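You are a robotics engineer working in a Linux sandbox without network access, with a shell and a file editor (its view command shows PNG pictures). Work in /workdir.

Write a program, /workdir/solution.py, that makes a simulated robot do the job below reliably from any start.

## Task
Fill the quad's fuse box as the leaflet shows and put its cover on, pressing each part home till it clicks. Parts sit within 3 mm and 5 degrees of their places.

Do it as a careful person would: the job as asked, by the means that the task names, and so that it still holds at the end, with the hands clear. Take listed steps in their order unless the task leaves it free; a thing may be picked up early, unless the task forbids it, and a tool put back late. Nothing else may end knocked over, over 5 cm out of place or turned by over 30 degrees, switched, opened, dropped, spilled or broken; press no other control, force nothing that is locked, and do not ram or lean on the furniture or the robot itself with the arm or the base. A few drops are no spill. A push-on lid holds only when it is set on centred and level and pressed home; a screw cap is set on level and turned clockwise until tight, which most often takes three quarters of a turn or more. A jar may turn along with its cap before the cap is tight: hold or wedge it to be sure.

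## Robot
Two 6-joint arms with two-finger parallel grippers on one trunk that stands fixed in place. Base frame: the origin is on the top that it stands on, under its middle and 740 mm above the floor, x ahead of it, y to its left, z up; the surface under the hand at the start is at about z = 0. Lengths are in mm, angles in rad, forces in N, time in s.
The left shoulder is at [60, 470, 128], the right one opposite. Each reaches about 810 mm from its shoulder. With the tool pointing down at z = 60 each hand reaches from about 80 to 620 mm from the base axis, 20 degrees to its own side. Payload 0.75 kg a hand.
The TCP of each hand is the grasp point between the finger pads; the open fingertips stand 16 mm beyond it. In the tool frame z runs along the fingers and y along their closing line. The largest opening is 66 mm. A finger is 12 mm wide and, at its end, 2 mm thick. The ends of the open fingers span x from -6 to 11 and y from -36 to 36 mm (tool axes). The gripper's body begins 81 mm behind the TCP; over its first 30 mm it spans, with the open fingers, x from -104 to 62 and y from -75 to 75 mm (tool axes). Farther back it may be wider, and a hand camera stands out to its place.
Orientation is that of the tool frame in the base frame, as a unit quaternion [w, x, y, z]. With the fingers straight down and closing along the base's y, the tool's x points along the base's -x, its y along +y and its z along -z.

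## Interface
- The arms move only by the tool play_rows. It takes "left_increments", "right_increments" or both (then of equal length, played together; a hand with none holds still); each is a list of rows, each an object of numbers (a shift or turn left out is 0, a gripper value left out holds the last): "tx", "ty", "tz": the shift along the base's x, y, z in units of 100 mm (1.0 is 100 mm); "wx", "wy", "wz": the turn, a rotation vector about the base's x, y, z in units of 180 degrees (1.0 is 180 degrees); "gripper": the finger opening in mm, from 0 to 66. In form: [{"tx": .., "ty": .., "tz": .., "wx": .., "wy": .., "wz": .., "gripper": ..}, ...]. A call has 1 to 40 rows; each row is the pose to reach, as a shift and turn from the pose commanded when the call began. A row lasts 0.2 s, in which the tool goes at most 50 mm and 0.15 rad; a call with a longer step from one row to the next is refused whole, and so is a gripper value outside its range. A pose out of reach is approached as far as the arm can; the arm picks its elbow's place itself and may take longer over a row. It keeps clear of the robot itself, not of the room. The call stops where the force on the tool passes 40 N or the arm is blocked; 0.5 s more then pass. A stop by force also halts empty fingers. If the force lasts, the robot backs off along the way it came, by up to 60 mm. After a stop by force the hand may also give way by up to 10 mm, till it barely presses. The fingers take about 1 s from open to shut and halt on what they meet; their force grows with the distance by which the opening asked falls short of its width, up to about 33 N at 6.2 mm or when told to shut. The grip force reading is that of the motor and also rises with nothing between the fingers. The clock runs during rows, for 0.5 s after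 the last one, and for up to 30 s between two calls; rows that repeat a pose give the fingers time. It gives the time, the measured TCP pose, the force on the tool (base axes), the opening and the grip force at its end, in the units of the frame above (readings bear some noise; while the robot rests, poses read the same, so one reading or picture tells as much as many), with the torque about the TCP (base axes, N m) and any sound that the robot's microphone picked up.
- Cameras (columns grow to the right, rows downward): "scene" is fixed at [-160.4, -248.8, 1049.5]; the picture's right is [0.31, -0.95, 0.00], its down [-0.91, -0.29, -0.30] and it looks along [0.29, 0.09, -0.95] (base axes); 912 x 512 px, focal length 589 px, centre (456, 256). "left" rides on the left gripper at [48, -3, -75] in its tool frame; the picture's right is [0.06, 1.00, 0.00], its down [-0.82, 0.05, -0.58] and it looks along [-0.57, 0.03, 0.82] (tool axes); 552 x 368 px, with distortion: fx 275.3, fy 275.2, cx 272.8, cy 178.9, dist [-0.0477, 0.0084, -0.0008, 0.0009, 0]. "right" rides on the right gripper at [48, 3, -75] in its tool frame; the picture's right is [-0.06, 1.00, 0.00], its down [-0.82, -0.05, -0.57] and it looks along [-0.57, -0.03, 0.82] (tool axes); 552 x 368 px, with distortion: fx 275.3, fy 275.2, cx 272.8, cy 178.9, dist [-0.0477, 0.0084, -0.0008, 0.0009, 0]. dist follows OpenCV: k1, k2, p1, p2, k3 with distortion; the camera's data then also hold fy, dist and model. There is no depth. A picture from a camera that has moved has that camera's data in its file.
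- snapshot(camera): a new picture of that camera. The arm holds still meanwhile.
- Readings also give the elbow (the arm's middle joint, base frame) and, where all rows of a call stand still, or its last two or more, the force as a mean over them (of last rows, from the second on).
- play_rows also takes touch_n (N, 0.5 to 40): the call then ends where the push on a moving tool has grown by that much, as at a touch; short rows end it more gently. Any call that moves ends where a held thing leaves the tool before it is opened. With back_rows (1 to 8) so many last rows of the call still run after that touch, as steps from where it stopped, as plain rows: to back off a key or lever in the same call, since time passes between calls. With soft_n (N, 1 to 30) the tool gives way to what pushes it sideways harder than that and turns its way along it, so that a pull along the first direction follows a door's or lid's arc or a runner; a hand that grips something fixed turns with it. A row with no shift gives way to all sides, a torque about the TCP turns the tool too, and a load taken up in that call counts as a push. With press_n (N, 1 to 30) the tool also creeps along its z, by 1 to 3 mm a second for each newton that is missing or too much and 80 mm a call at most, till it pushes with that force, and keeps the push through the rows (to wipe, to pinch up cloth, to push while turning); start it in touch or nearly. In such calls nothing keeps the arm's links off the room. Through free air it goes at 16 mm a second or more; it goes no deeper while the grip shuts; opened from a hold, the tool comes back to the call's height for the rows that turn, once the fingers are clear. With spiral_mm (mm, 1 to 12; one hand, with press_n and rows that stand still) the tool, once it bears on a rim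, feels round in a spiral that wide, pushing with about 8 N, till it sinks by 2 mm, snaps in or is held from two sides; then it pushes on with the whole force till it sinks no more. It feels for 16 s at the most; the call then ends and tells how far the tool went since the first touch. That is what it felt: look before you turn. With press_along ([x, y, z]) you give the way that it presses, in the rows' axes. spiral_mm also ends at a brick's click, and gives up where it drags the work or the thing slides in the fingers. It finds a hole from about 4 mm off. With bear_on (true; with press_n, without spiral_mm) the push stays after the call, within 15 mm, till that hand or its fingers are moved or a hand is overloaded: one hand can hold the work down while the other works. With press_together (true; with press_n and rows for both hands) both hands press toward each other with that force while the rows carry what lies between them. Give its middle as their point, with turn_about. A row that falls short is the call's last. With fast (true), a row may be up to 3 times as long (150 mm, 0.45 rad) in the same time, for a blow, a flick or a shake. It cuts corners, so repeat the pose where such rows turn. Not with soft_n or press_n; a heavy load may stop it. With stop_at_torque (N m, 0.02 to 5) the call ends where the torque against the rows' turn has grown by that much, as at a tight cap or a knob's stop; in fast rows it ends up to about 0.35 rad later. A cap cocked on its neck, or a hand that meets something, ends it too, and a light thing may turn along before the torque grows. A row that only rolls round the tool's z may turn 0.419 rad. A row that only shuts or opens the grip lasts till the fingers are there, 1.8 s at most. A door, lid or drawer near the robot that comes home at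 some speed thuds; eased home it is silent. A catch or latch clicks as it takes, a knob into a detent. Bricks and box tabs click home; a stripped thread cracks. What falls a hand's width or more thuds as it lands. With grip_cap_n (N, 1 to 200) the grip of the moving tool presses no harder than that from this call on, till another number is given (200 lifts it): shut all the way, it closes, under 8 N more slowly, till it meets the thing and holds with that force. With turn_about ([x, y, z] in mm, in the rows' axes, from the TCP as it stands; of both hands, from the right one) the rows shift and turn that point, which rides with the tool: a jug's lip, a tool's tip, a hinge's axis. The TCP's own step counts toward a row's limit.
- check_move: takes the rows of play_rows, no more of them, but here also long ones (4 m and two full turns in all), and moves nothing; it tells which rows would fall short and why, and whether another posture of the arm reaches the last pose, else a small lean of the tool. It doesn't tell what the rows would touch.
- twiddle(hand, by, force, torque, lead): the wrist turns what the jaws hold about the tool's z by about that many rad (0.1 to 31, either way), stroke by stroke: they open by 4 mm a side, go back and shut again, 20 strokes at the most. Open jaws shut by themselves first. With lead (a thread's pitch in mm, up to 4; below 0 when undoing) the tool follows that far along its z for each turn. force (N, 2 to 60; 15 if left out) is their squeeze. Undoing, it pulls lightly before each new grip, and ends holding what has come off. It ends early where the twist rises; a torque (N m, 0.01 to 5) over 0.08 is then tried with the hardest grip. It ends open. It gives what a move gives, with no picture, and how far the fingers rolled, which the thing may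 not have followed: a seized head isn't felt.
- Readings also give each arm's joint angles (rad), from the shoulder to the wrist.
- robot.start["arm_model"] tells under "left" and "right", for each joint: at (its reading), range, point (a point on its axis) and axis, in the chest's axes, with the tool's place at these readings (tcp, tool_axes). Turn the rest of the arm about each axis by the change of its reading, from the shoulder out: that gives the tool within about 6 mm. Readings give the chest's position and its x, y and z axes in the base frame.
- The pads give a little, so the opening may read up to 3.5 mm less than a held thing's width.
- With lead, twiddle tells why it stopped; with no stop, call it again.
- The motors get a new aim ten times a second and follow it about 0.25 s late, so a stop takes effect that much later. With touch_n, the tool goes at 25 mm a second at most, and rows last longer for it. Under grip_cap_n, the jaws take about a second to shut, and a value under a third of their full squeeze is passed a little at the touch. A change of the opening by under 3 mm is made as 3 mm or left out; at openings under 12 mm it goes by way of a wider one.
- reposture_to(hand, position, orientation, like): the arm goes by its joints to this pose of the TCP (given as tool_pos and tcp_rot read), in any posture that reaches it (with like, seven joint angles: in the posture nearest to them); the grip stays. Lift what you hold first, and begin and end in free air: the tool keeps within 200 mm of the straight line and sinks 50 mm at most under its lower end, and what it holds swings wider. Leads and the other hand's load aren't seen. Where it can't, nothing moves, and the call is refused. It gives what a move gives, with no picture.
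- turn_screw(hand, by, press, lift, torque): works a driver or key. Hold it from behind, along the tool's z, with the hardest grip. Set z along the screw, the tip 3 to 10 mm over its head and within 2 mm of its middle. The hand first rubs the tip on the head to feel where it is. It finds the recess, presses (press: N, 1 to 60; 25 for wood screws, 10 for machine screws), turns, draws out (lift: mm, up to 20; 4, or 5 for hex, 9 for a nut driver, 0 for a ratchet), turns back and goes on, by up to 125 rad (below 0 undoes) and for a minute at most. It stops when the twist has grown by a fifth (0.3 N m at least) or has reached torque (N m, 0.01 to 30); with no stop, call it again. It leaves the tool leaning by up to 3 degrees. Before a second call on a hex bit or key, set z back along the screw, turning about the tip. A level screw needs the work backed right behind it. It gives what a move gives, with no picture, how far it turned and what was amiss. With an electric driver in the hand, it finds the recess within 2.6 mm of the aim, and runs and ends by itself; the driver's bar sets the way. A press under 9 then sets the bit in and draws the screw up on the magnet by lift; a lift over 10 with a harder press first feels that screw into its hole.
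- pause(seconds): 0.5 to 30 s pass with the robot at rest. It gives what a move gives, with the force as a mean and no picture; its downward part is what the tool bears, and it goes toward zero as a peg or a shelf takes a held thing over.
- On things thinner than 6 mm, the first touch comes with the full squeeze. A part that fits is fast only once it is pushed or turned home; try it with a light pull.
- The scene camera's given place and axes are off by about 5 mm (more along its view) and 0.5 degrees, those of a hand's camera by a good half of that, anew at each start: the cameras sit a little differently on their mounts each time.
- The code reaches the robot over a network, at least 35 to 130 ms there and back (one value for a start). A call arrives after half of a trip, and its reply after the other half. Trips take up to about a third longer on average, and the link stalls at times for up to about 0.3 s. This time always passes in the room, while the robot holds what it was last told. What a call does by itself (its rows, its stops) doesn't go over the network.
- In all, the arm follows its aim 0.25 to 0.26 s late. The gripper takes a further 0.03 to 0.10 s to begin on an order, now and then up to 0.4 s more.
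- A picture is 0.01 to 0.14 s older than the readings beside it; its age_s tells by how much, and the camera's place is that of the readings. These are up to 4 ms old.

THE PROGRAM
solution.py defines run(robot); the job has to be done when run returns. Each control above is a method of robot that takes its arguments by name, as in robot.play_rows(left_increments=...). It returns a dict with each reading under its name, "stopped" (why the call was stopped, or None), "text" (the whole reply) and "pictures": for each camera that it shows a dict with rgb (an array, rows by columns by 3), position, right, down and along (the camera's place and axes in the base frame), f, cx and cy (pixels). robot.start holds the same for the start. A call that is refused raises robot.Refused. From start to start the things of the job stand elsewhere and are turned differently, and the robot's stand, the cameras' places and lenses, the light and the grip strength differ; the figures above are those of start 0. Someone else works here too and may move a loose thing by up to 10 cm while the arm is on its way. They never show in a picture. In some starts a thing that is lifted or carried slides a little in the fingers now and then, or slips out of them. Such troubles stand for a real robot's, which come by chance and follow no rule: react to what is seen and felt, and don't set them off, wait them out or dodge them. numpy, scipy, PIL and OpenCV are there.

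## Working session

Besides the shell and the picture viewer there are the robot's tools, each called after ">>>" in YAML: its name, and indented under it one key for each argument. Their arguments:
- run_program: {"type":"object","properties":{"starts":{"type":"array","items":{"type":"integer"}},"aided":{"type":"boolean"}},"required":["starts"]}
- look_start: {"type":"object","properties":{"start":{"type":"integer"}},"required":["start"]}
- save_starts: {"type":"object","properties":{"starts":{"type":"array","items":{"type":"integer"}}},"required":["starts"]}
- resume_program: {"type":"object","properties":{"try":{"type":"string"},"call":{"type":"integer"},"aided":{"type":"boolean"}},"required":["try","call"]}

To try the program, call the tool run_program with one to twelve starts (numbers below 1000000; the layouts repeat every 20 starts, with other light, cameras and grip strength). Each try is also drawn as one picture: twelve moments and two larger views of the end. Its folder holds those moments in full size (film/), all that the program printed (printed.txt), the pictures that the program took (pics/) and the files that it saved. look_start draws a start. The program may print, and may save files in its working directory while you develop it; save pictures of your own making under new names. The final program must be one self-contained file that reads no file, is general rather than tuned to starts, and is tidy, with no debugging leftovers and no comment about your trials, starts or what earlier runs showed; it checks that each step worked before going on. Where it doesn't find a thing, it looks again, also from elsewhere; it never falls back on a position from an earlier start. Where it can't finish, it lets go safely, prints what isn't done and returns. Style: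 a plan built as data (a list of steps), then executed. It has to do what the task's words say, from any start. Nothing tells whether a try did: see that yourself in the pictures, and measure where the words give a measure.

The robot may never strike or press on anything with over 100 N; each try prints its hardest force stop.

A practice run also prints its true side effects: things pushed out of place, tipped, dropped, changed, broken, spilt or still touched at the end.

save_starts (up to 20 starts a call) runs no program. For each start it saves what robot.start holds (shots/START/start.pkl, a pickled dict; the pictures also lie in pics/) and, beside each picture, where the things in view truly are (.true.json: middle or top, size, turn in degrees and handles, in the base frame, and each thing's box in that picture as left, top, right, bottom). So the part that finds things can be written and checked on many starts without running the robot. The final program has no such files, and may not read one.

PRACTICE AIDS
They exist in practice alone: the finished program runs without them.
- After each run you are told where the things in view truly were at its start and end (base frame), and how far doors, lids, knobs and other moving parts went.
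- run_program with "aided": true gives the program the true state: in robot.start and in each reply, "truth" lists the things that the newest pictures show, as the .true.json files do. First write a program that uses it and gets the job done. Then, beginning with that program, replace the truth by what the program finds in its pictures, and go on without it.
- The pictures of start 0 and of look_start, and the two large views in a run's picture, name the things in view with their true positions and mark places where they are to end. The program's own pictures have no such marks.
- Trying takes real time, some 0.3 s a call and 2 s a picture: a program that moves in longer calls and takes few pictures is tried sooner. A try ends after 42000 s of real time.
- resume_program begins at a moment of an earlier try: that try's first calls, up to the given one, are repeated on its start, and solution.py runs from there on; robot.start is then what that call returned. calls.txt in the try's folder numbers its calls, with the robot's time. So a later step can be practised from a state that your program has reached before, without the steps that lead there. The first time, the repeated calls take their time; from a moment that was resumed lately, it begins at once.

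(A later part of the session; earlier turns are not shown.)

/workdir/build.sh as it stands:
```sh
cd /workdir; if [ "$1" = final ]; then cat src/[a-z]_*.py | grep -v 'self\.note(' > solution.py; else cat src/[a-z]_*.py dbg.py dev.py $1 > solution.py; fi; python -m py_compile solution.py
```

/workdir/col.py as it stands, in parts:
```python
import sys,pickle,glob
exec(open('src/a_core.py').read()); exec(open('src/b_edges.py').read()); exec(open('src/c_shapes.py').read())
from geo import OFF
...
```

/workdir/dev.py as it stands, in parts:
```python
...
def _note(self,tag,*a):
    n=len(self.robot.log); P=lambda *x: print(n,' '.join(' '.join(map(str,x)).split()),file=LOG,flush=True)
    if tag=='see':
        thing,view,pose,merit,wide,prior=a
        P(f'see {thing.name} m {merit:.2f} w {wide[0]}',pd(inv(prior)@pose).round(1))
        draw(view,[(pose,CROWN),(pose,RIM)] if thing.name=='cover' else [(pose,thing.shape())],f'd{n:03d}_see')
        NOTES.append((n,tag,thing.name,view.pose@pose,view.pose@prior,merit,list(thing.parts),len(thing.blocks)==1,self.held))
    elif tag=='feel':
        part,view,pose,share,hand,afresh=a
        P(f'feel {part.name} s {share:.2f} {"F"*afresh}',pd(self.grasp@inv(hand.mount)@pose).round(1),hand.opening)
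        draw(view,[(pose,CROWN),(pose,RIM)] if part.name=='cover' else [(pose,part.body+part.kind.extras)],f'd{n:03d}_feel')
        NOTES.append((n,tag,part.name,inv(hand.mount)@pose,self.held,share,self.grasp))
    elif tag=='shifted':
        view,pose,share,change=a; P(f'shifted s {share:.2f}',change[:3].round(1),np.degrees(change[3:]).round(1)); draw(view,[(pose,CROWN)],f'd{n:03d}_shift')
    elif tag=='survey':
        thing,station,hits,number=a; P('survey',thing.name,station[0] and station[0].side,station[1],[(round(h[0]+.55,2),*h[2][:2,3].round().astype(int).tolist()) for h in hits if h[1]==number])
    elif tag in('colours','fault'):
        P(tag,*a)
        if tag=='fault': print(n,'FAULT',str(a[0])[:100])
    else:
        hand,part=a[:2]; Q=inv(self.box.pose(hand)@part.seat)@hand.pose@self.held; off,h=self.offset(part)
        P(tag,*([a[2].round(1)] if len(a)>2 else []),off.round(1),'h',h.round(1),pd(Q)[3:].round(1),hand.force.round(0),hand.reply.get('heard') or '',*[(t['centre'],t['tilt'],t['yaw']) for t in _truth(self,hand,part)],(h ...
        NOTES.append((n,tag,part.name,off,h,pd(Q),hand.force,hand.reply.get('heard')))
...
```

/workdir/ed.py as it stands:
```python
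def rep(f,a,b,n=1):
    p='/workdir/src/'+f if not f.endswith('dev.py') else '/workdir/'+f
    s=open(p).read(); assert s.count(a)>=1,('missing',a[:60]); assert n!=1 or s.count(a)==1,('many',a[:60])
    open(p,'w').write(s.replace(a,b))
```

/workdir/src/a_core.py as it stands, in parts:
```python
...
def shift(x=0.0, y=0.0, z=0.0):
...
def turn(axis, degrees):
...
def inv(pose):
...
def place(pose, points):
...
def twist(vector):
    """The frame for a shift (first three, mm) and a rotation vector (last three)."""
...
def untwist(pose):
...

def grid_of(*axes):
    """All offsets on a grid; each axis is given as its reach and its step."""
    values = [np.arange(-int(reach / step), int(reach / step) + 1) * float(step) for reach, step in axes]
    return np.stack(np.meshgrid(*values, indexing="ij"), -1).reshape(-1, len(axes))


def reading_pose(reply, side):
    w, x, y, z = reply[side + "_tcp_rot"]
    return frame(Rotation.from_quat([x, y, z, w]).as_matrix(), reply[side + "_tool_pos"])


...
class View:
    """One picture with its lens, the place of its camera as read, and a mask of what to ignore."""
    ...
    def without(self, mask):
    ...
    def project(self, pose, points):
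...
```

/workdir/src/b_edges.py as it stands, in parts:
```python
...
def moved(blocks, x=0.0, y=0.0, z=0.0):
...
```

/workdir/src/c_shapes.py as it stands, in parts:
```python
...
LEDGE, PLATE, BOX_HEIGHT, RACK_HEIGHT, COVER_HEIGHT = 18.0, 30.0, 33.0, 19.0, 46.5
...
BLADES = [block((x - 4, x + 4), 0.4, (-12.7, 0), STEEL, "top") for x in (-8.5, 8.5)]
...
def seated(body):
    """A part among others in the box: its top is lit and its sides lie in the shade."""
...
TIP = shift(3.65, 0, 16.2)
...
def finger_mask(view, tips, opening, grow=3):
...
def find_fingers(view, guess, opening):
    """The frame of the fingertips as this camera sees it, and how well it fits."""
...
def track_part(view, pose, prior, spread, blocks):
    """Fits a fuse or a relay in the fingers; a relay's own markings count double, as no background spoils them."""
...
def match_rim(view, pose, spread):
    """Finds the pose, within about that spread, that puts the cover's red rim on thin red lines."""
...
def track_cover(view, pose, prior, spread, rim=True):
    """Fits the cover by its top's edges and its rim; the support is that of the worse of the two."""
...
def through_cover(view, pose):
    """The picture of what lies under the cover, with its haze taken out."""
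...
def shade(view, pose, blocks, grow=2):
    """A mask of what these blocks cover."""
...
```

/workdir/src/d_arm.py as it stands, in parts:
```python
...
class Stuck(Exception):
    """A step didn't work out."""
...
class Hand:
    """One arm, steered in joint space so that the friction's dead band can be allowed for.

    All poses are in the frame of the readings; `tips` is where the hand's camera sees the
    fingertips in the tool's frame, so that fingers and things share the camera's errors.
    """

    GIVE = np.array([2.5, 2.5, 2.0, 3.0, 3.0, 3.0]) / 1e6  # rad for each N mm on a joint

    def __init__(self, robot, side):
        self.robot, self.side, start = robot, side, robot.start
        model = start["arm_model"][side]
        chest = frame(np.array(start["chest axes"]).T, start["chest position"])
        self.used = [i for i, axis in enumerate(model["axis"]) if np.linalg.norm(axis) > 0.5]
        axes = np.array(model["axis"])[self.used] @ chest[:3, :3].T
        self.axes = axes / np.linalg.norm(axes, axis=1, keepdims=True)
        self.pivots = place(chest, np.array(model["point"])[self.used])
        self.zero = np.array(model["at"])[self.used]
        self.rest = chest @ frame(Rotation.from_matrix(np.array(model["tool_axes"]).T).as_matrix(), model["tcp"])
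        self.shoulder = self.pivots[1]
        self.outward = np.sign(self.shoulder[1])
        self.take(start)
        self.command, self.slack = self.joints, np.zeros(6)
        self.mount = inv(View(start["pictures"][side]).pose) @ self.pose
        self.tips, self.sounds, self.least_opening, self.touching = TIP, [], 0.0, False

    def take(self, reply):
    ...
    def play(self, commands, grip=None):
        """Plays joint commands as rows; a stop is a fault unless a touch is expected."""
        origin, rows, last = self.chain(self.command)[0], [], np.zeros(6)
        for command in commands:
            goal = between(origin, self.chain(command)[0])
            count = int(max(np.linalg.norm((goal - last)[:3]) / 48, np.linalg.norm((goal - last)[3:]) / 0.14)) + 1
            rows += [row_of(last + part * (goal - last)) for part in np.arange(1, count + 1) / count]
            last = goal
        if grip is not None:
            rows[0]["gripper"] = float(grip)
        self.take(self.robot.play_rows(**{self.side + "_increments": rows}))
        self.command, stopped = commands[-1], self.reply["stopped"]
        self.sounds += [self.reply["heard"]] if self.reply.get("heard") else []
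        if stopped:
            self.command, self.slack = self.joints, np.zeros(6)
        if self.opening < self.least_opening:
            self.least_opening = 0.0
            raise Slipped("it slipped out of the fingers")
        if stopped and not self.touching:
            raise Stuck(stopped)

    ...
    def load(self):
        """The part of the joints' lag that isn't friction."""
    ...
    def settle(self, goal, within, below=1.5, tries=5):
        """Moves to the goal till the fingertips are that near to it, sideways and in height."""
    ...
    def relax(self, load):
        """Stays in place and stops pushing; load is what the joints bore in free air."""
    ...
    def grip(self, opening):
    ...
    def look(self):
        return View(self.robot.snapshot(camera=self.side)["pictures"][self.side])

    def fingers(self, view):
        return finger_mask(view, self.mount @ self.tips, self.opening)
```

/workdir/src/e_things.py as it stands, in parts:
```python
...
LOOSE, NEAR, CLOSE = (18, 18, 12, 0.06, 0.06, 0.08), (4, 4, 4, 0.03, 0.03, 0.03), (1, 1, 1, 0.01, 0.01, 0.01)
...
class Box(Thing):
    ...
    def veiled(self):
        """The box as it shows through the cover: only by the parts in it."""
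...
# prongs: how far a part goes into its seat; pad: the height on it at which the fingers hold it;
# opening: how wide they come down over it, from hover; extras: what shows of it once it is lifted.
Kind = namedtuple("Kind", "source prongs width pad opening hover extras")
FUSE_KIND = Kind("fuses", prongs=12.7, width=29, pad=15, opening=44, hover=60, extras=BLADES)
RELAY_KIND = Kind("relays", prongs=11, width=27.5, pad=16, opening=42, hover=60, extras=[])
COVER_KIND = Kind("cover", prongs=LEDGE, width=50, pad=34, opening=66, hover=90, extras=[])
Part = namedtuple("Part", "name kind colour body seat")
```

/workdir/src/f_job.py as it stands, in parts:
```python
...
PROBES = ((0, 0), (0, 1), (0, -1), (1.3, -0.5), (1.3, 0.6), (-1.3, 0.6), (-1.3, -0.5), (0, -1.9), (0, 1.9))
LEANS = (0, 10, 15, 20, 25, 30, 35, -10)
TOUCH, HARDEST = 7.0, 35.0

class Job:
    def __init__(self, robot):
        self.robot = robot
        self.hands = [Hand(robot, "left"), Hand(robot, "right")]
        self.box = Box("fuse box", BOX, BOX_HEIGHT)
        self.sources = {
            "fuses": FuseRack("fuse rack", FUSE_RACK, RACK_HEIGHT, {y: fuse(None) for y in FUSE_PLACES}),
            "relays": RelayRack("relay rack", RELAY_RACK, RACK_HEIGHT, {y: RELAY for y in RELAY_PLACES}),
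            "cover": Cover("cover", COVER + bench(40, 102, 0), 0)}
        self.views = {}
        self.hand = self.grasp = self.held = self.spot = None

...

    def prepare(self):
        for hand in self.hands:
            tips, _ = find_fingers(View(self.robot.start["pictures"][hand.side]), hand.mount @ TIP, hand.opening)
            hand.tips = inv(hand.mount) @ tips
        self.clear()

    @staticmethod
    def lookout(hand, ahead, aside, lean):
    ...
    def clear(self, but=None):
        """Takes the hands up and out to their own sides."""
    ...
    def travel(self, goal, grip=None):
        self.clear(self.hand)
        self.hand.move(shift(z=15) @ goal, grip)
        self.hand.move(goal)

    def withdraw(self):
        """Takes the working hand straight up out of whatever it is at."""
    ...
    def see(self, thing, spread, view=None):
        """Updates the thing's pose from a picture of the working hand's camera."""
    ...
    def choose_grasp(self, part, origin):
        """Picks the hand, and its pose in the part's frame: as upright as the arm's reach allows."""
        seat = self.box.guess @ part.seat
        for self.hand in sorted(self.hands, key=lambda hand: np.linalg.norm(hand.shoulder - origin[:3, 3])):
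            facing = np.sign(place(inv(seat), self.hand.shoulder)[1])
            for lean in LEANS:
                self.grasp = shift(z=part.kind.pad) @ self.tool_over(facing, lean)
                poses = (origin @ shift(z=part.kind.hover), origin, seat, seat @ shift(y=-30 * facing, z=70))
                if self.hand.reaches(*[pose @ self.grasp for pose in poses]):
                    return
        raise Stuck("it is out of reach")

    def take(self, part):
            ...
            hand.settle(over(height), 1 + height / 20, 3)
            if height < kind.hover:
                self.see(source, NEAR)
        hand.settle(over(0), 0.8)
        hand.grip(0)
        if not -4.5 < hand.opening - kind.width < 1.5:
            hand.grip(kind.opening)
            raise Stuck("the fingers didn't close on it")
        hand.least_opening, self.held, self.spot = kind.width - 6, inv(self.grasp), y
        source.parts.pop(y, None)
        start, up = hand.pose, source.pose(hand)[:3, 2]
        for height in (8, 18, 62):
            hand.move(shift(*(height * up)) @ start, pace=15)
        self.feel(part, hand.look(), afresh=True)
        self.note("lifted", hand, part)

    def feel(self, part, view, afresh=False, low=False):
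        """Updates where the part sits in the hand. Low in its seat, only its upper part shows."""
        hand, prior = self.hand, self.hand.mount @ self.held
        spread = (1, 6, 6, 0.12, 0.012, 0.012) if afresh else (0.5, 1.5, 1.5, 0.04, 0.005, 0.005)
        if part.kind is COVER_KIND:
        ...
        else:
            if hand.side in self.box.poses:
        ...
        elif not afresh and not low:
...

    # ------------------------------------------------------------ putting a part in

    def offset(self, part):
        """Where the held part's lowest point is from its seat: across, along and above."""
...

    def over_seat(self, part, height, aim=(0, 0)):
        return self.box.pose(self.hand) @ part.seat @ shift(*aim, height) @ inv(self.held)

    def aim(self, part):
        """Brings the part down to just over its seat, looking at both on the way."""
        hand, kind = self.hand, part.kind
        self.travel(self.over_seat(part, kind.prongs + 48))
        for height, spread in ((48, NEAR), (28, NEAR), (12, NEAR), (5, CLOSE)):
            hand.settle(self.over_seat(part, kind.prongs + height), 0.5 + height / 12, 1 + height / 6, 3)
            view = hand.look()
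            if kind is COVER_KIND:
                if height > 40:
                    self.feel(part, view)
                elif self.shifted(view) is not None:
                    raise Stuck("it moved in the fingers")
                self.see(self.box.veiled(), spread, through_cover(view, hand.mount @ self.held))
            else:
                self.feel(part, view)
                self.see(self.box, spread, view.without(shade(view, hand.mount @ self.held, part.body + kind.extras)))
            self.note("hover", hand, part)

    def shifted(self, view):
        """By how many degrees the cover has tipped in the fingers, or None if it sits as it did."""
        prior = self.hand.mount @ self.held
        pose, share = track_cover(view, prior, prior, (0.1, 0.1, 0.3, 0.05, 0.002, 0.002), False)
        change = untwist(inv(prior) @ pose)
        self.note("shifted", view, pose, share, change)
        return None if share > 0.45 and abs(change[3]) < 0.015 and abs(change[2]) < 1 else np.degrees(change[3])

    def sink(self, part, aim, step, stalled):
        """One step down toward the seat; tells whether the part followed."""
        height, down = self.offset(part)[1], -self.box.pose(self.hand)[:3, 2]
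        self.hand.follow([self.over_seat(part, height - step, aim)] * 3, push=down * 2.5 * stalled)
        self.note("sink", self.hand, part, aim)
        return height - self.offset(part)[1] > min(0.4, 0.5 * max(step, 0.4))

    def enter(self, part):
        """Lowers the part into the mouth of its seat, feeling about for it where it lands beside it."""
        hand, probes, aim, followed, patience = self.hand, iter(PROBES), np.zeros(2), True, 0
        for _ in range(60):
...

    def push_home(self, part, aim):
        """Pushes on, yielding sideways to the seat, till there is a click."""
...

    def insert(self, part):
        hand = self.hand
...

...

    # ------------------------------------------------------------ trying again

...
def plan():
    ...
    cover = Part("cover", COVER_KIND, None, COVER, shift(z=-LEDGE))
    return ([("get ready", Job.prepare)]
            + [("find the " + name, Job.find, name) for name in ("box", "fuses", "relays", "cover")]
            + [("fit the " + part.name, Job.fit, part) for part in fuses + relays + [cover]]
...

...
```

```bash
cd /workdir; python - <<'E'
from ed import rep
D='d_arm.py'
rep(D,'''    All poses are in the frame of the readings; `tips` is where the hand's camera sees the
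    fingertips in the tool's frame, so that fingers and things share the camera's errors.
''','''    All poses are in the frame of the readings; `tips` is where the hand's camera sees the
    fingertips, in the tool's frame, so that fingers and things share the camera's errors.
''')
rep(D,'''        self.mount = inv(View(start["pictures"][side]).pose) @ self.pose
        self.tips, self.sounds, self.least_opening, self.touching = TIP, [], 0.0, False
''','''        view = View(start["pictures"][side])
        self.mount, self.looks = inv(view.pose) @ self.pose, 0
        self.seen_tips = find_fingers(view, self.mount @ TIP, self.opening)[0]
        self.sounds, self.least_opening, self.touching = [], 0.0, False

    @property
    def tips(self):
        return inv(self.mount) @ self.seen_tips
''')
rep(D,'''        return View(self.robot.snapshot(camera=self.side)["pictures"][self.side])
''','''        """Takes a picture; the tool's place in the camera's frame is the mean over all of them."""
        view = View(self.robot.snapshot(camera=self.side)["pictures"][self.side])
        self.looks += 1
        self.mount = blend(self.mount, inv(view.pose) @ self.pose, 1 / self.looks)
        return view
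''')
rep(D,'finger_mask(view, self.mount @ self.tips, self.opening)','finger_mask(view, self.seen_tips, self.opening)')
rep('a_core.py','''def grid_of(''','''def blend(pose, other, share):
    return pose @ twist(share * untwist(inv(pose) @ other))


def grid_of(''')
T='e_things.py'
rep(T,'''# opening: how wide they come down over it, from hover; extras: what shows of it once it is lifted.
Kind = namedtuple("Kind", "source prongs width pad opening hover extras")''','''# opening: how wide they come down over it, from hover; lean: the tool's best lean for seeing it;
# extras: what shows of it once it is lifted.
Kind = namedtuple("Kind", "source prongs width pad opening hover lean extras")''')
rep(T,'hover=60, extras=BLADES','hover=60, lean=0, extras=BLADES')
rep(T,'hover=60, extras=[]','hover=60, lean=14, extras=[]')
rep(T,'hover=90, extras=[]','hover=90, lean=0, extras=[]')
J='f_job.py'
rep(J,'''    def prepare(self):
        for hand in self.hands:
            tips, _ = find_fingers(View(self.robot.start["pictures"][hand.side]), hand.mount @ TIP, hand.opening)
            hand.tips = inv(hand.mount) @ tips
        self.clear()

''','')
rep(J,'''[("get ready", Job.prepare)]
            + [("find the''','''[("find the''')
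rep(J,'''            for lean in LEANS:
                self.grasp''','''            self.clear(self.hand)
            for lean in sorted(LEANS, key=lambda lean: (lean < 0, abs(lean - part.kind.lean))):
                self.grasp''')
rep(J,'self.hand = self.grasp = self.held = self.spot = None','self.hand = self.grasp = self.held = None\n        self.nudge = np.zeros(2)')
rep(J,'hand.least_opening, self.held, self.spot = kind.width - 6, inv(self.grasp), y','hand.least_opening, self.held, self.nudge = kind.width - 6, inv(self.grasp), np.zeros(2)')
s=open('src/f_job.py').read()
a=s.index('    def feel('); b=s.index('    # ------------------------------------------------------------ putting a part in')
s=s[:a]+'''    def feel(self, part, view, low=False):
        """Updates where the part sits in the hand. Low in its seat, only its upper part shows."""
        hand, prior = self.hand, self.hand.mount @ self.held
        narrow, wide = (0.5, 1.5, 1.5, 0.04, 0.005, 0.005), (1, 6, 6, 0.12, 0.012, 0.012)
        if part.kind is COVER_KIND:
            fits = [track_cover(view, prior, prior, narrow), track_cover(view, match_rim(view, prior, wide), prior, wide)]
        else:
            if hand.side in self.box.poses:
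                nearer = {y: body for y, body in self.box.parts.items() if (y - part.seat[1, 3]) * self.grasp[1, 0] > 0}
                blocks = [b for y, body in nearer.items() for b in moved(body, y=y)]
                view = view.without(shade(view, inv(view.pose) @ self.box.pose(hand), blocks))
            shape, pad = part.body + part.kind.extras * (not low), inv(self.held)[:3, 3] + (0, 0, -9)
            fits = [track_part(view, prior, prior, narrow, shape)]
            for reach in (1, 2, 3):
                if max(fit[1] for fit in fits) < (0.8, 0.62, 0.55)[reach - 1]:
                    offsets = grid_of((2 * reach, 2), (3 * reach, 3), (7 * reach, 7))
                    offsets = offsets[np.abs(offsets / (2, 3, 7)).max(1) == reach]
                    starts = (prior @ shift(*(pad + (0, y, z))) @ turn("x", degrees) @ shift(*-pad) for y, z, degrees in offsets)
                    fits += [track_part(view, start, prior, wide, shape) for start in starts]
        pose, share = max([(fits[0][0], fits[0][1] + 0.04)] + fits[1:], key=lambda fit: fit[1])
        corners = grid_of((14, 14), (4, 4), (12, 12)) + (0, 0, 12)
        still = np.abs(view.project(pose, corners) - view.project(prior, corners)).max() < 1
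        self.note("feel", part, view, pose, share, hand, still, len(fits))
        if share < (0.6 if part.kind is COVER_KIND else 0.5):
            raise Stuck("it doesn't show clearly in the fingers")
        self.held = inv(hand.mount) @ (blend(prior, pose, 0.35) if still else pose)

'''+s[b:]
a=s.index('    def over_seat('); b=s.index('    def sink(')
s=s[:a]+'''    def over_seat(self, part, height, aim=(0, 0)):
        return self.box.pose(self.hand) @ part.seat @ shift(*aim, height) @ inv(self.held)

    def aim(self, part):
        """Brings the part down to just over its seat, looking at both on the way."""
        hand, kind = self.hand, part.kind
        self.travel(self.over_seat(part, kind.prongs + 48))
        for height, spread in ((48, NEAR), (28, NEAR), (12, NEAR), (5, CLOSE)):
            hand.settle(self.over_seat(part, kind.prongs + height, self.nudge), 0.5 + height / 12, 1 + height / 6, 3)
            if hand.force[2] > BUMP:
                raise Stuck("it bumped into something")
            view = hand.look()
            if kind is COVER_KIND:
                if height > 40:
                    self.feel(part, view)
                elif abs(self.tipped(view)) > 0.9:
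                    raise Stuck("it moved in the fingers")
                self.see(self.box.veiled(), spread, through_cover(view, hand.mount @ self.held))
            else:
                self.feel(part, view)
                self.see(self.box, spread, view.without(shade(view, hand.mount @ self.held, part.body + kind.extras)))
            self.note("hover", hand, part)

    def tipped(self, view):
        """By how many degrees the cover has tipped in the fingers, going by its top's edges alone."""
        prior = self.hand.mount @ self.held
        starts = [prior @ shift(z=COVER_KIND.pad) @ turn("x", degrees) @ shift(z=-COVER_KIND.pad) for degrees in (0, -3, 3)]
        pose, share = max((track_cover(view, start, prior, (0.1, 0.3, 0.4, 0.05, 0.002, 0.002), False) for start in starts),
                          key=lambda fit: round(fit[1], 1))
        change = untwist(inv(prior) @ pose)
        self.note("shifted", view, pose, share, change)
        if share < 0.45 or abs(change[2]) > 1.5:
            raise Stuck("it moved in the fingers")
        return np.degrees(change[3])

'''+s[b:]
s=s.replace("hand, probes, aim, followed, patience = self.hand, iter(PROBES), np.zeros(2), True, 0","hand, probes, aim, followed, patience = self.hand, iter(PROBES + self.nudge), self.nudge, True, 0")
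a=s.index('    def insert('); b=s.index('    # ------------------------------------------------------------ trying again')
s=s[:a]+'''    def confirm_entry(self, part):
        """Looks whether the part went in itself, rather than giving way in the fingers."""
        view = self.hand.look()
        if part.kind is COVER_KIND:
            degrees = self.tipped(view)
            if self.offset(part)[1] + 87 * abs(np.radians(degrees)) > LEDGE - 2:
                self.nudge = np.clip(self.nudge + (0, 0.9 * np.sign(degrees)), -2, 2)
                raise Stuck("it caught on the box's edge")
        else:
            self.feel(part, view, low=True)
            if self.offset(part)[1] > part.kind.prongs - 2:
                raise Stuck("it caught beside its slots")

    def insert(self, part):
        hand = self.hand
        load, hand.sounds, hand.touching = hand.load, [], True
        try:
            aim = self.enter(part)
            self.confirm_entry(part)
            clicked = self.push_home(part, aim)
        finally:
            hand.relax(load)
            hand.touching = False
        self.note("relaxed", hand, part)
        return clicked

    def release(self, part):
        self.hand.grip(part.kind.opening)
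        self.held = None
        self.withdraw()

    def fit(self, part):
        if self.held is None:
            self.take(part)
        self.aim(part)
        if not self.insert(part):
            raise Stuck("it doesn't click")
        self.release(part)
        if part.kind is not COVER_KIND:
            self.box.parts[part.seat[1, 3]] = seated(part.body)

'''+s[b:]
s=s.replace("TOUCH, HARDEST = 7.0, 35.0","TOUCH, BUMP, HARDEST = 7.0, 12.0, 35.0").replace("self.feel(part, hand.look(), afresh=True)","self.feel(part, hand.look())")
open('src/f_job.py','w').write(s)
rep('dev.py','part,view,pose,share,hand,afresh=a','part,view,pose,share,hand,still,nf=a')
rep('dev.py','{"F"*afresh}','{"S"*int(still)} n{nf}')
rep('dev.py',"inv(hand.mount)@pose,self.held,share,self.grasp))","inv(hand.mount)@pose,self.held,share,self.grasp,hand.mount))")
import numpy as np,pickle
start,log=pickle.load(open('runs/015_start3/log.pkl','rb'))
z=[]
for i,(n,k,r) in enumerate(log):
    if n=='play_rows':
        side=list(k)[0].split('_')[0]
        if r[side+'_tool_pos'][2]>85: z.append(r[side+'_force'][2])
print(np.percentile(z,[0,1,50,99,100]))
E
sh build.sh
```

```text
[-4.9 -4.   0.   3.   3.4]
```

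```bash
cd /workdir; python - <<'E'
from ed import rep
rep('f_job.py','inv(self.held)[:3, 3] + (0, 0, -9)','place(inv(self.held) @ hand.tips, (0, 0, -7))')
E
sh build.sh
```

```text
(no output)
```

>>> run_program:
  starts: [20,21,24,25,31,36]
  aided: true

```text
start 20: the program ran to its end; ended at 580 s after 451 calls; force stops 0; side effects: none; picture: runs/016_start20/film.png
truly, at the start (base frame, mm): yellow maxi fuse middle [128.0, 100.0, 23.0], turned -90.0 degrees; green maxi fuse middle [128.0, 220.0, 23.0], turned -90.0 degrees; orange maxi fuse middle [128.0, 60.0, 23.0], turned -90.0 degrees; red maxi fuse middle [128.0, 140.0, 23.0], turned -90.0 degrees; blue maxi fuse middle [128.0, 260.0, 23.0], turned -90.0 degrees; cube relay middle [103.0, -281.0, 26.0], turned -90.0 degrees; cube relay middle [103.0, -339.0, 26.0], turned -90.0 degrees; clear fuse cover middle [194.0, -312.0, 23.0], turned -105.0 degrees; fuse box leaflet middle [396.0, -359.0, 133.0], turned -79.0 degrees; white maxi fuse middle [128.0, 180.0, 23.0], turned -90.0 degrees; flashlight middle [438.0, 485.0, 22.0], turned -35.0 degrees
truly, at the end (base frame, mm): yellow maxi fuse middle [128.0, -47.0, 38.0], turned -90.0 degrees; green maxi fuse middle [128.0, -101.0, 38.0], turned -90.0 degrees; orange maxi fuse middle [128.0, -83.0, 38.0], turned -90.0 degrees; red maxi fuse middle [127.0, -29.0, 38.0], turned -90.0 degrees; blue maxi fuse middle [128.0, -65.0, 38.0], turned -90.0 degrees; cube relay middle [128.0, -128.0, 41.0], turned -90.0 degrees; cube relay middle [128.0, -163.0, 41.0], turned -90.0 degrees; clear fuse cover middle [128.0, -100.0, 40.0], turned -90.0 degrees; fuse box leaflet middle [396.0, -359.0, 133.0], turned -79.0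 degrees; flashlight middle [438.0, 485.0, 22.0], turned -35.0 degrees; white maxi fuse middle [128.0, 180.0, 23.0], turned -90.0 degrees
The fuse box is filled and covered.
cpu 101

start 21: the program ran to its end; ended at 483 s after 312 calls; force stops 0; side effects: none; picture: runs/016_start21/film.png
truly, at the start (base frame, mm): yellow maxi fuse middle [128.0, 100.0, 23.0], turned -90.0 degrees; green maxi fuse middle [128.0, 220.0, 23.0], turned -90.0 degrees; orange maxi fuse middle [128.0, 60.0, 23.0], turned -90.0 degrees; red maxi fuse middle [128.0, 140.0, 23.0], turned -90.0 degrees; blue maxi fuse middle [128.0, 260.0, 23.0], turned -90.0 degrees; cube relay middle [103.0, -281.0, 26.0], turned -90.0 degrees; cube relay middle [103.0, -339.0, 26.0], turned -90.0 degrees; clear fuse cover middle [215.0, -375.0, 23.0], turned -84.0 degrees; fuse box leaflet middle [383.0, -355.0, 133.0], turned -84.0 degrees; white maxi fuse middle [128.0, 180.0, 23.0], turned -90.0 degrees
truly, at the end (base frame, mm): yellow maxi fuse middle [128.0, -47.0, 38.0], turned -90.0 degrees; green maxi fuse middle [128.0, -101.0, 38.0], turned -90.0 degrees; orange maxi fuse middle [128.0, -83.0, 38.0], turned -90.0 degrees; red maxi fuse middle [128.0, -29.0, 38.0], turned -90.0 degrees; blue maxi fuse middle [128.0, 260.0, 23.0], turned -90.0 degrees; cube relay middle [103.0, -281.0, 26.0], turned -90.0 degrees; cube relay middle [103.0, -339.0, 26.0], turned -90.0 degrees; clear fuse cover middle [215.0, -375.0, 23.0], turned -84.0 degrees; white maxi fuse middle [128.0, 180.0, 23.0], turned -90.0 degrees; fuse box leaflet middle [383.0, -355.0, 133.0], turned -84.0 degrees; flashlight middle [438.0, 485.0, 22.0], turned -35.0 degrees
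213 FAULT the fuse rack isn't where it was seen
236 FAULT the fuse rack isn't where it was seen
268 FAULT the fuse rack is nowhere to be seen
283 FAULT the fuse rack isn't where it was seen
312 FAULT the fuse rack isn't where it was seen
Stopped: the fuse rack isn't where it was seen. Not done: fit the blue fuse, fit the winch relay, fit the lamps relay, fit the cover, take the hands clear
cpu 103

start 24: the program ran to its end; ended at 597 s after 458 calls; force stops 0; side effects: none; picture: runs/016_start24/film.png
truly, at the start (base frame, mm): yellow maxi fuse middle [128.0, 100.0, 23.0], turned -90.0 degrees; green maxi fuse middle [128.0, 220.0, 23.0], turned -90.0 degrees; orange maxi fuse middle [128.0, 60.0, 23.0], turned -90.0 degrees; red maxi fuse middle [128.0, 140.0, 23.0], turned -90.0 degrees; blue maxi fuse middle [128.0, 260.0, 23.0], turned -90.0 degrees; cube relay middle [103.0, -281.0, 26.0], turned -90.0 degrees; cube relay middle [103.0, -339.0, 26.0], turned -90.0 degrees; clear fuse cover middle [209.0, -307.0, 23.0], turned -77.0 degrees; fuse box leaflet middle [423.0, -333.0, 133.0], turned -78.0 degrees; white maxi fuse middle [128.0, 180.0, 23.0], turned -90.0 degrees
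truly, at the end (base frame, mm): yellow maxi fuse middle [127.0, -47.0, 38.0], turned -90.0 degrees; green maxi fuse middle [127.0, -101.0, 38.0], turned -90.0 degrees; orange maxi fuse middle [127.0, -83.0, 38.0], turned -90.0 degrees; red maxi fuse middle [127.0, -29.0, 38.0], turned -90.0 degrees; blue maxi fuse middle [127.0, -65.0, 38.0], turned -90.0 degrees; cube relay middle [128.0, -128.0, 41.0], turned -90.0 degrees; cube relay middle [128.0, -163.0, 41.0], turned -90.0 degrees; clear fuse cover middle [128.0, -100.0, 40.0], turned -90.0 degrees; fuse box leaflet middle [423.0, -333.0, 133.0], turned -78.0 degrees; flashlight middle [438.0, 485.0, 22.0], turned -35.0 degrees; white maxi fuse middle [128.0, 180.0, 23.0], turned -90.0 degrees
415 FAULT it doesn't show clearly in the fingers
424 FAULT it moved in the fingers
The fuse box is filled and covered.
cpu 98

start 25: the program ran to its end; ended at 547 s after 427 calls; force stops 0; side effects: none; picture: runs/016_start25/film.png
truly, at the start (base frame, mm): yellow maxi fuse middle [228.0, 100.0, 23.0], turned -90.0 degrees; green maxi fuse middle [228.0, 220.0, 23.0], turned -90.0 degrees; orange maxi fuse middle [228.0, 60.0, 23.0], turned -90.0 degrees; red maxi fuse middle [228.0, 140.0, 23.0], turned -90.0 degrees; blue maxi fuse middle [228.0, 260.0, 23.0], turned -90.0 degrees; cube relay middle [203.0, -281.0, 26.0], turned -90.0 degrees; cube relay middle [203.0, -339.0, 26.0], turned -90.0 degrees; clear fuse cover middle [274.0, -357.0, 23.0], turned -98.0 degrees; white maxi fuse middle [228.0, 180.0, 23.0], turned -90.0 degrees; fuse box leaflet middle [502.0, -354.0, 133.0], turned -79.0 degrees
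truly, at the end (base frame, mm): yellow maxi fuse middle [229.0, -47.0, 38.0], turned -90.0 degrees; green maxi fuse middle [229.0, -101.0, 38.0], turned -90.0 degrees; orange maxi fuse middle [228.0, -83.0, 39.0], turned -90.0 degrees; red maxi fuse middle [228.0, -29.0, 38.0], turned -90.0 degrees; blue maxi fuse middle [229.0, -65.0, 38.0], turned -90.0 degrees; cube relay middle [228.0, -129.0, 40.0], turned -90.0 degrees; cube relay middle [228.0, -164.0, 41.0], turned -90.0 degrees; clear fuse cover middle [228.0, -100.0, 40.0], turned -90.0 degrees; fuse box leaflet middle [502.0, -354.0, 133.0], turned -79.0 degrees; white maxi fuse middle [228.0, 180.0, 23.0], turned -90.0 degrees; flashlight middle [538.0, 485.0, 22.0], turned -35.0 degrees
The fuse box is filled and covered.
cpu 93

start 31: the program ran to its end; ended at 376 s after 284 calls; force stops 0; side effects: none; picture: runs/016_start31/film.png
truly, at the start (base frame, mm): yellow maxi fuse middle [278.0, 50.0, 23.0], turned -90.0 degrees; green maxi fuse middle [278.0, 170.0, 23.0], turned -90.0 degrees; orange maxi fuse middle [278.0, 10.0, 23.0], turned -90.0 degrees; red maxi fuse middle [278.0, 90.0, 23.0], turned -90.0 degrees; blue maxi fuse middle [278.0, 210.0, 23.0], turned -90.0 degrees; cube relay middle [253.0, -331.0, 26.0], turned -90.0 degrees; cube relay middle [253.0, -389.0, 26.0], turned -90.0 degrees; clear fuse cover middle [335.0, -393.0, 23.0], turned -84.0 degrees; white maxi fuse middle [278.0, 130.0, 23.0], turned -90.0 degrees; fuse box leaflet middle [559.0, -379.0, 133.0], turned -106.0 degrees
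truly, at the end (base frame, mm): yellow maxi fuse middle [277.0, -97.0, 38.0], turned -90.0 degrees; green maxi fuse middle [279.0, -151.0, 38.0], turned -90.0 degrees; orange maxi fuse middle [278.0, 10.0, 23.0], turned -90.0 degrees; red maxi fuse middle [277.0, -79.0, 38.0], turned -90.0 degrees; blue maxi fuse middle [278.0, 210.0, 23.0], turned -90.0 degrees; cube relay middle [253.0, -331.0, 26.0], turned -90.0 degrees; cube relay middle [253.0, -389.0, 26.0], turned -90.0 degrees; clear fuse cover middle [335.0, -393.0, 23.0], turned -84.0 degrees; white maxi fuse middle [278.0, 130.0, 23.0], turned -90.0 degrees; fuse box leaflet middle [559.0, -379.0, 133.0], turned -106.0 degrees
127 FAULT the fuse rack isn't where it was seen
207 FAULT the fuse rack isn't where it was seen
227 FAULT the fuse rack isn't where it was seen
246 FAULT the fuse rack isn't where it was seen
265 FAULT the fuse rack isn't where it was seen
284 FAULT the fuse rack isn't where it was seen
Stopped: the fuse rack isn't where it was seen. Not done: fit the orange fuse, fit the blue fuse, fit the winch relay, fit the lamps relay, fit the cover, take the hands clear
cpu 68

start 36: the program ran to its end; ended at 336 s after 254 calls; force stops 0; side effects: none; picture: runs/016_start36/film.png
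truly, at the start (base frame, mm): yellow maxi fuse middle [278.0, 50.0, 23.0], turned -90.0 degrees; green maxi fuse middle [278.0, 170.0, 23.0], turned -90.0 degrees; orange maxi fuse middle [278.0, 10.0, 23.0], turned -90.0 degrees; red maxi fuse middle [278.0, 90.0, 23.0], turned -90.0 degrees; blue maxi fuse middle [278.0, 210.0, 23.0], turned -90.0 degrees; cube relay middle [253.0, -331.0, 26.0], turned -90.0 degrees; cube relay middle [253.0, -389.0, 26.0], turned -90.0 degrees; clear fuse cover middle [318.0, -385.0, 23.0], turned -93.0 degrees; white maxi fuse middle [278.0, 130.0, 23.0], turned -90.0 degrees; fuse box leaflet middle [515.0, -390.0, 133.0], turned -85.0 degrees
truly, at the end (base frame, mm): yellow maxi fuse middle [279.0, -97.0, 38.0], turned -90.0 degrees; green maxi fuse middle [277.0, -151.0, 38.0], turned -90.0 degrees; orange maxi fuse middle [278.0, 10.0, 23.0], turned -90.0 degrees; red maxi fuse middle [278.0, -79.0, 38.0], turned -90.0 degrees; blue maxi fuse middle [278.0, 210.0, 23.0], turned -90.0 degrees; cube relay middle [253.0, -331.0, 26.0], turned -90.0 degrees; cube relay middle [253.0, -389.0, 26.0], turned -90.0 degrees; clear fuse cover middle [318.0, -385.0, 23.0], turned -93.0 degrees; white maxi fuse middle [278.0, 130.0, 23.0], turned -90.0 degrees; fuse box leaflet middle [515.0, -390.0, 133.0], turned -85.0 degrees
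193 FAULT the fuse rack isn't where it was seen
209 FAULT the fuse rack isn't where it was seen
225 FAULT the fuse rack isn't where it was seen
238 FAULT the fuse rack isn't where it was seen
254 FAULT the fuse rack isn't where it was seen
Stopped: the fuse rack isn't where it was seen. Not done: fit the orange fuse, fit the blue fuse, fit the winch relay, fit the lamps relay, fit the cover, take the hands clear
cpu 63
```

```bash
cd /workdir; for s in 21 31 36; do grep "see fuse rack" runs/016_start$s/notes.txt | cut -c1-90 | awk '{printf "%s:%s/%s ", $1,$6,$8}'; echo; done; python mont.py v/a.png 2 0.62 runs/016_start21/d213_see.jpg runs/016_start31/d127_see.jpg runs/016_start31/d207_see.jpg runs/016_start36/d193_see.jpg
```

```text
15:1.64/18 19:1.47/4 22:1.54/4 24:1.48/4 69:1.55/4 72:1.53/4 74:1.55/4 117:1.53/4 120:1.53/4 122:1.59/4 165:1.34/4 168:1.26/4 170:1.41/4 213:-1.00/4 213:-1.00/18 236:-1.00/18 283:-1.00/18 312:-1.00/18 
7:1.67/18 15:1.49/4 18:1.49/4 20:1.55/4 68:1.50/4 71:1.58/4 73:1.51/4 127:-1.00/18 151:1.82/18 155:1.61/4 157:1.52/4 207:-1.00/18 227:-1.00/18 246:-1.00/18 265:-1.00/18 284:-1.00/18 
13:1.65/18 20:1.51/4 23:1.54/4 25:1.57/4 75:1.51/4 78:1.56/4 80:1.56/4 134:1.65/4 137:1.74/4 140:1.69/4 193:-1.00/4 193:-1.00/18 209:-1.00/18 225:-1.00/18 238:-1.00/18 254:-1.00/18 
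```

View /workdir/v/a.png

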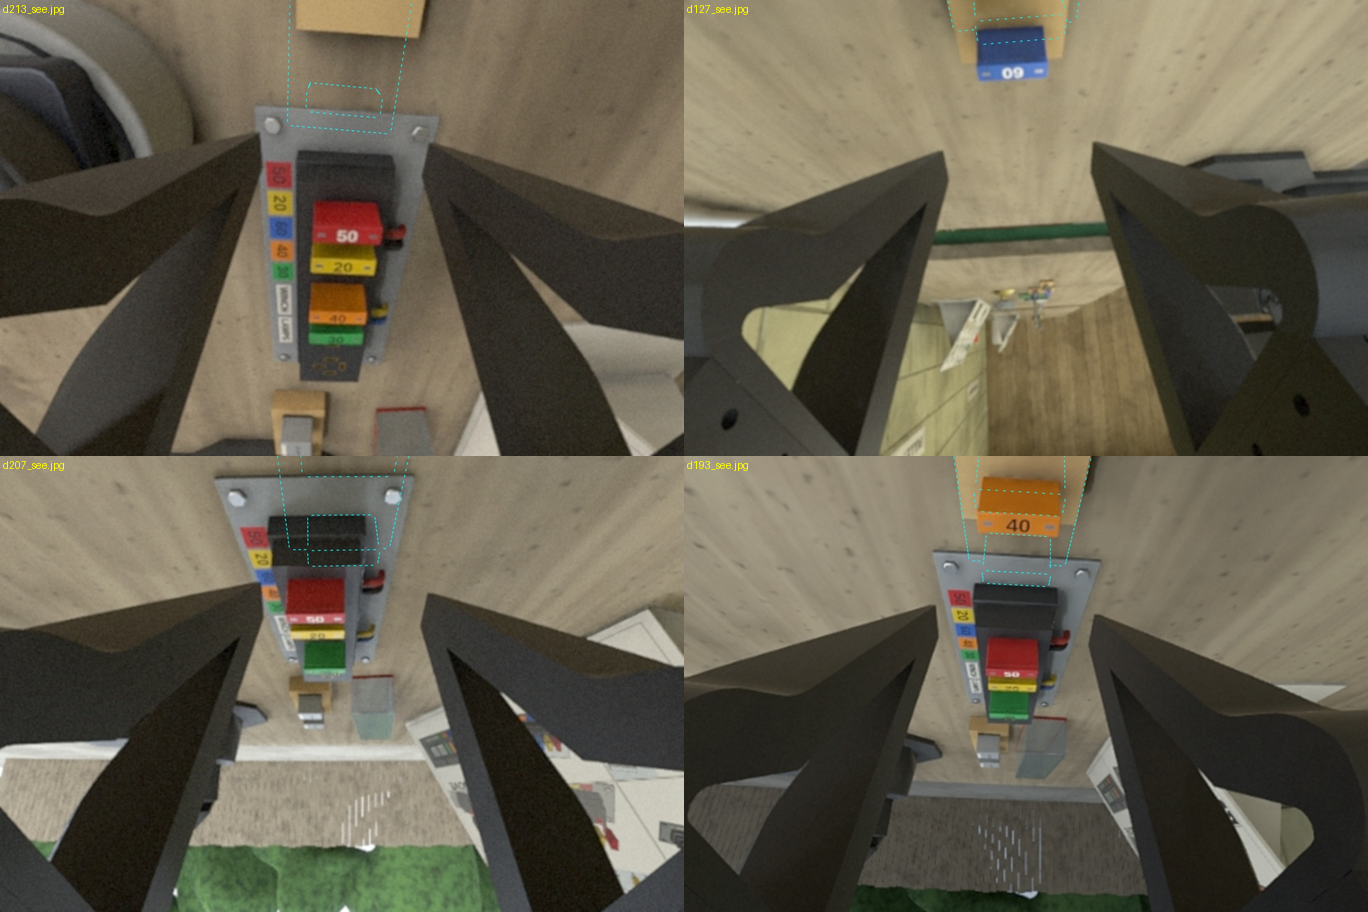

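```bash
cd /workdir; cat > calls.py <<'E'
import pickle,sys,numpy as np
run=sys.argv[1]; a,b=int(sys.argv[2]),int(sys.argv[3])
start,log=pickle.load(open(f'runs/{run}/log.pkl','rb'))
for i in range(a-1,min(b,len(log))):
    n,k,r=log[i]
    if n=='play_rows':
        s=[x for x in k if 'incre' in x][0].split('_')[0]; print(i+1,s,len(k[s+'_increments']),np.round(r[s+'_tool_pos']),np.round(r[s+'_tcp_rot'],2),np.round(r[s+'_force']),r[s+'_opening'],r.get('heard') or '',(r['stopped'] or '')[:150])
    elif n=='check_move': print(i+1,'check',list(k)[0][:5],r['text'][:130])
    else: print(i+1,n,k)
E
python calls.py 016_start21 204 213; grep -E "colours|survey" runs/016_start21/notes.txt | head -8 | cut -c1-200;  python calls.py 016_start31 112 127; python calls.py 016_start36 186 193
```

```text
204 left 3 [131. -81.  61.] [ 0.07  0.73  0.68 -0.06] [-1.  5. 16.] 28.0  
205 left 3 [131. -81.  57.] [ 0.06  0.73  0.68 -0.06] [-1.  5. 15.] 28.0 snap 
206 left 2 [131. -81.  57.] [ 0.06  0.73  0.68 -0.06] [-1.  2. -4.] 28.0  
207 left 1 [132. -81.  57.] [ 0.06  0.73  0.68 -0.06] [-0.  2. -1.] 44.0  
208 left 4 [132. -82.  68.] [ 0.07  0.73  0.68 -0.06] [-0. -1. -2.] 44.0  
209 left 6 [132. -82. 113.] [ 0.07  0.73  0.68 -0.06] [-0.  0. -2.] 44.0  
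210 check left_ every row is in reach
211 left 6 [128.  20. 120.] [0.   0.74 0.68 0.01] [ 1. -5.  1.] 44.0  
212 left 2 [126.  21. 102.] [0.   0.73 0.68 0.01] [-0. -0.  1.] 44.0  
213 snapshot {'camera': 'left'}
3 survey fuse box None None [(0.66, 119, -103), (0.62, 127, 443)]
5 survey fuse box left (220, 250, 15) [(0.83, 101, -76), (0.84, 95, -88)]
5 survey fuse rack None None [(0.89, 121, 156), (0.6, 124, 41)]
5 survey relay rack None None [(0.82, 93, -311), (0.64, 104, -255)]
5 survey cover None None [(0.76, 159, -270), (0.61, 176, -305), (0.59, 208, -369)]
5 survey cover left (220, 250, 15) [(0.62, 324, -123)]
8 survey cover right (220, 250, 15) [(0.76, 205, -359), (0.74, 192, -370)]
11 survey cover left (220, 50, 0) [(0.67, 187, -358), (0.71, 185, -380), (0.63, 188, -334)]
112 check left_ left hand would fall short: row 3, 4 (row 3: the arm is stretched; short by 19.0 mm and 0.0 rad; no clear posture reaches the last
113 check left_ left hand would fall short: row 4 (row 4: joint 2 at its end (1 is at the shoulder); short by 78.0 mm and 0.0 rad; no clear postur
114 check left_ left hand would fall short: row 4 (row 4: the arm is stretched; short by 47.0 mm and 0.0 rad; no clear posture reaches the last po
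115 check left_ left hand would fall short: row 4 (row 4: the arm is stretched; short by 22.0 mm and 0.0 rad; no clear posture reaches the last po
116 check left_ left hand would fall short: row 3, 4 (row 3: the arm is stretched; short by 123.0 mm and 0.0 rad; no clear posture reaches the las
117 left 24 [251. 404. 337.] [0.   0.7  0.71 0.  ] [ 0. -0. -2.] 44.1  
118 check right right hand would fall short: row 1, 2, 3 (row 1: the arm is stretched; short by 147.0 mm and 0.0 rad; another posture of the arm r
119 check right right hand would fall short: row 1, 2, 3 (row 1: the arm is stretched; short by 108.0 mm and 0.035 rad; another posture of the arm
120 check right right hand would fall short: row 1, 2 (row 1: the arm is stretched; short by 85.0 mm and 0.035 rad; another posture of the arm rea
121 check right right hand would fall short: row 1, 2 (row 1: the arm is stretched; short by 61.0 mm and 0.035 rad; another posture of the arm rea
122 check right right hand would fall short: row 1, 2 (row 1: the arm is stretched; short by 35.0 mm and 0.017 rad; another posture of the arm rea
123 check right right hand would fall short: row 1 (row 1: the arm is stretched; short by 9.0 mm and 0.0 rad; another posture of the arm reaches t
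124 check right every row is in reach
125 right 28 [270. 181. 106.] [-0.2   0.68 -0.67 -0.21] [ -4. -10.  -1.] 44.1  
126 right 2 [278. 181. 106.] [-0.21  0.68 -0.67 -0.22] [ 5. 11.  1.] 44.1  
127 snapshot {'camera': 'right'}
186 check left_ left hand would fall short: row 3, 4 (row 3: the arm is stretched; short by 14.0 mm and 0.0 rad; no clear posture reaches the last
187 check left_ left hand would fall short: row 4 (row 4: the arm is stretched; short by 67.0 mm and 0.0 rad; no clear posture reaches the last po
188 check left_ left hand would fall short: row 4 (row 4: the arm is stretched; short by 37.0 mm and 0.0 rad; no clear posture reaches the last po
189 check left_ left hand would fall short: row 4 (row 4: the arm is stretched; short by 9.0 mm and 0.0 rad; no clear posture reaches the last pos
190 check left_ every row is in reach
191 left 9 [277.  11. 120.] [ 0.19  0.69  0.68 -0.17] [ 3. -5. -0.] 44.5  
192 left 2 [276.  14. 100.] [ 0.18  0.68  0.68 -0.17] [ 1. -1.  2.] 44.5  
193 snapshot {'camera': 'left'}
```

```bash
cd /workdir; grep -E "colours|fuse rack|lifted" runs/016_start21/notes.txt | cut -c1-160 | head -30; python mont.py v/a.png 2 0.62 runs/016_start21/d015_see.jpg runs/016_start21/d117_see.jpg runs/016_start21/d165_see.jpg runs/016_start21/d170_see.jpg
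```

```text
5 survey fuse rack None None [(0.89, 121, 156), (0.6, 124, 41)]
15 colours {-100: 'blue', -60: 'orange', -20: 'yellow', 20: 'red', 60: 'white', 100: 'green'}
15 see fuse rack m 1.64 w 18 [-1. -1. 4.5 1. -0.3 -0.2]
19 see fuse rack m 1.47 w 4 [13.6 -0.5 2.6 -0.2 -0.4 -0. ]
22 see fuse rack m 1.54 w 4 [-0.2 0.8 -0.1 0. 0.2 -0.1]
24 see fuse rack m 1.48 w 4 [-0. -0.1 0.3 0.1 -0. -0. ]
30 lifted [ 24.3 146.2] h 53.4 [ 0.4 -0.1 -0.6] [ 1. 1. -2.] ([128.0, 99.0, 85.0], 0, -90.0)
69 see fuse rack m 1.55 w 4 [-3.5 1.1 -0.4 0.3 0. 0. ]
72 see fuse rack m 1.53 w 4 [-0.1 -1.2 -0.2 -0.1 0.1 -0. ]
74 see fuse rack m 1.55 w 4 [ 0.1 -0.4 -0.2 0.1 0.3 -0. ]
80 lifted [-16. 167.3] h 41.1 [-0.6 -0.4 0.7] [ 1. -1. -2.] ([128.0, 138.0, 84.0], 0, -89.0)
117 see fuse rack m 1.53 w 4 [-6.5 2.2 -2.8 -0.1 -1. 0. ]
120 see fuse rack m 1.53 w 4 [-0.5 -1.2 -0.6 -0. 0.1 0. ]
122 see fuse rack m 1.59 w 4 [-0.2 -0.2 0.2 -0.1 0.2 -0. ]
128 lifted [-22.3 319.2] h 39.3 [ 0.2 -1.4 0.2] [ 0. -0. -3.] ([128.0, 218.0, 85.0], 0, -90.0)
165 see fuse rack m 1.34 w 4 [14.8 0. 2.3 0.2 -0.5 0.1]
168 see fuse rack m 1.26 w 4 [-0.2 1.1 0.1 -0.6 1.1 -0.2]
170 see fuse rack m 1.41 w 4 [-0.5 -0.7 -0.2 0.3 -0.5 0.1]
176 lifted [-15.2 141.7] h 44.4 [0.6 0.3 0. ] [-0. -0. -2.] ([127.0, 59.0, 86.0], 0, -90.0)
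213 see fuse rack m -1.00 w 4 [ 0.7 0.2 -1.9 0.5 -1.9 -1. ]
213 see fuse rack m -1.00 w 18 [ 1.7 -1.9 -10.5 -4.9 0.6 -1.4]
213 fault the fuse rack isn't where it was seen
217 survey fuse rack None None [(0.68, 121, 120), (0.63, 112, 119)]
219 survey fuse rack right (220, 50, 0) []
222 survey fuse rack left (220, 250, 15) [(0.57, 119, 144)]
224 survey fuse rack left (220, 50, 0) []
227 survey fuse rack right (380, 50, 0) [(0.6, 17, 411)]
230 survey fuse rack left (380, 250, 15) [(0.58, 119, 227), (0.61, 107, 154)]
232 survey fuse rack left (380, 50, 0) [(0.66, 120, 231), (0.56, 126, 261), (0.68, 127, 151)]
236 see fuse rack m -1.00 w 18 [ 5.2 -0.7 -2.8 -1.1 2.3 -3.6]
```

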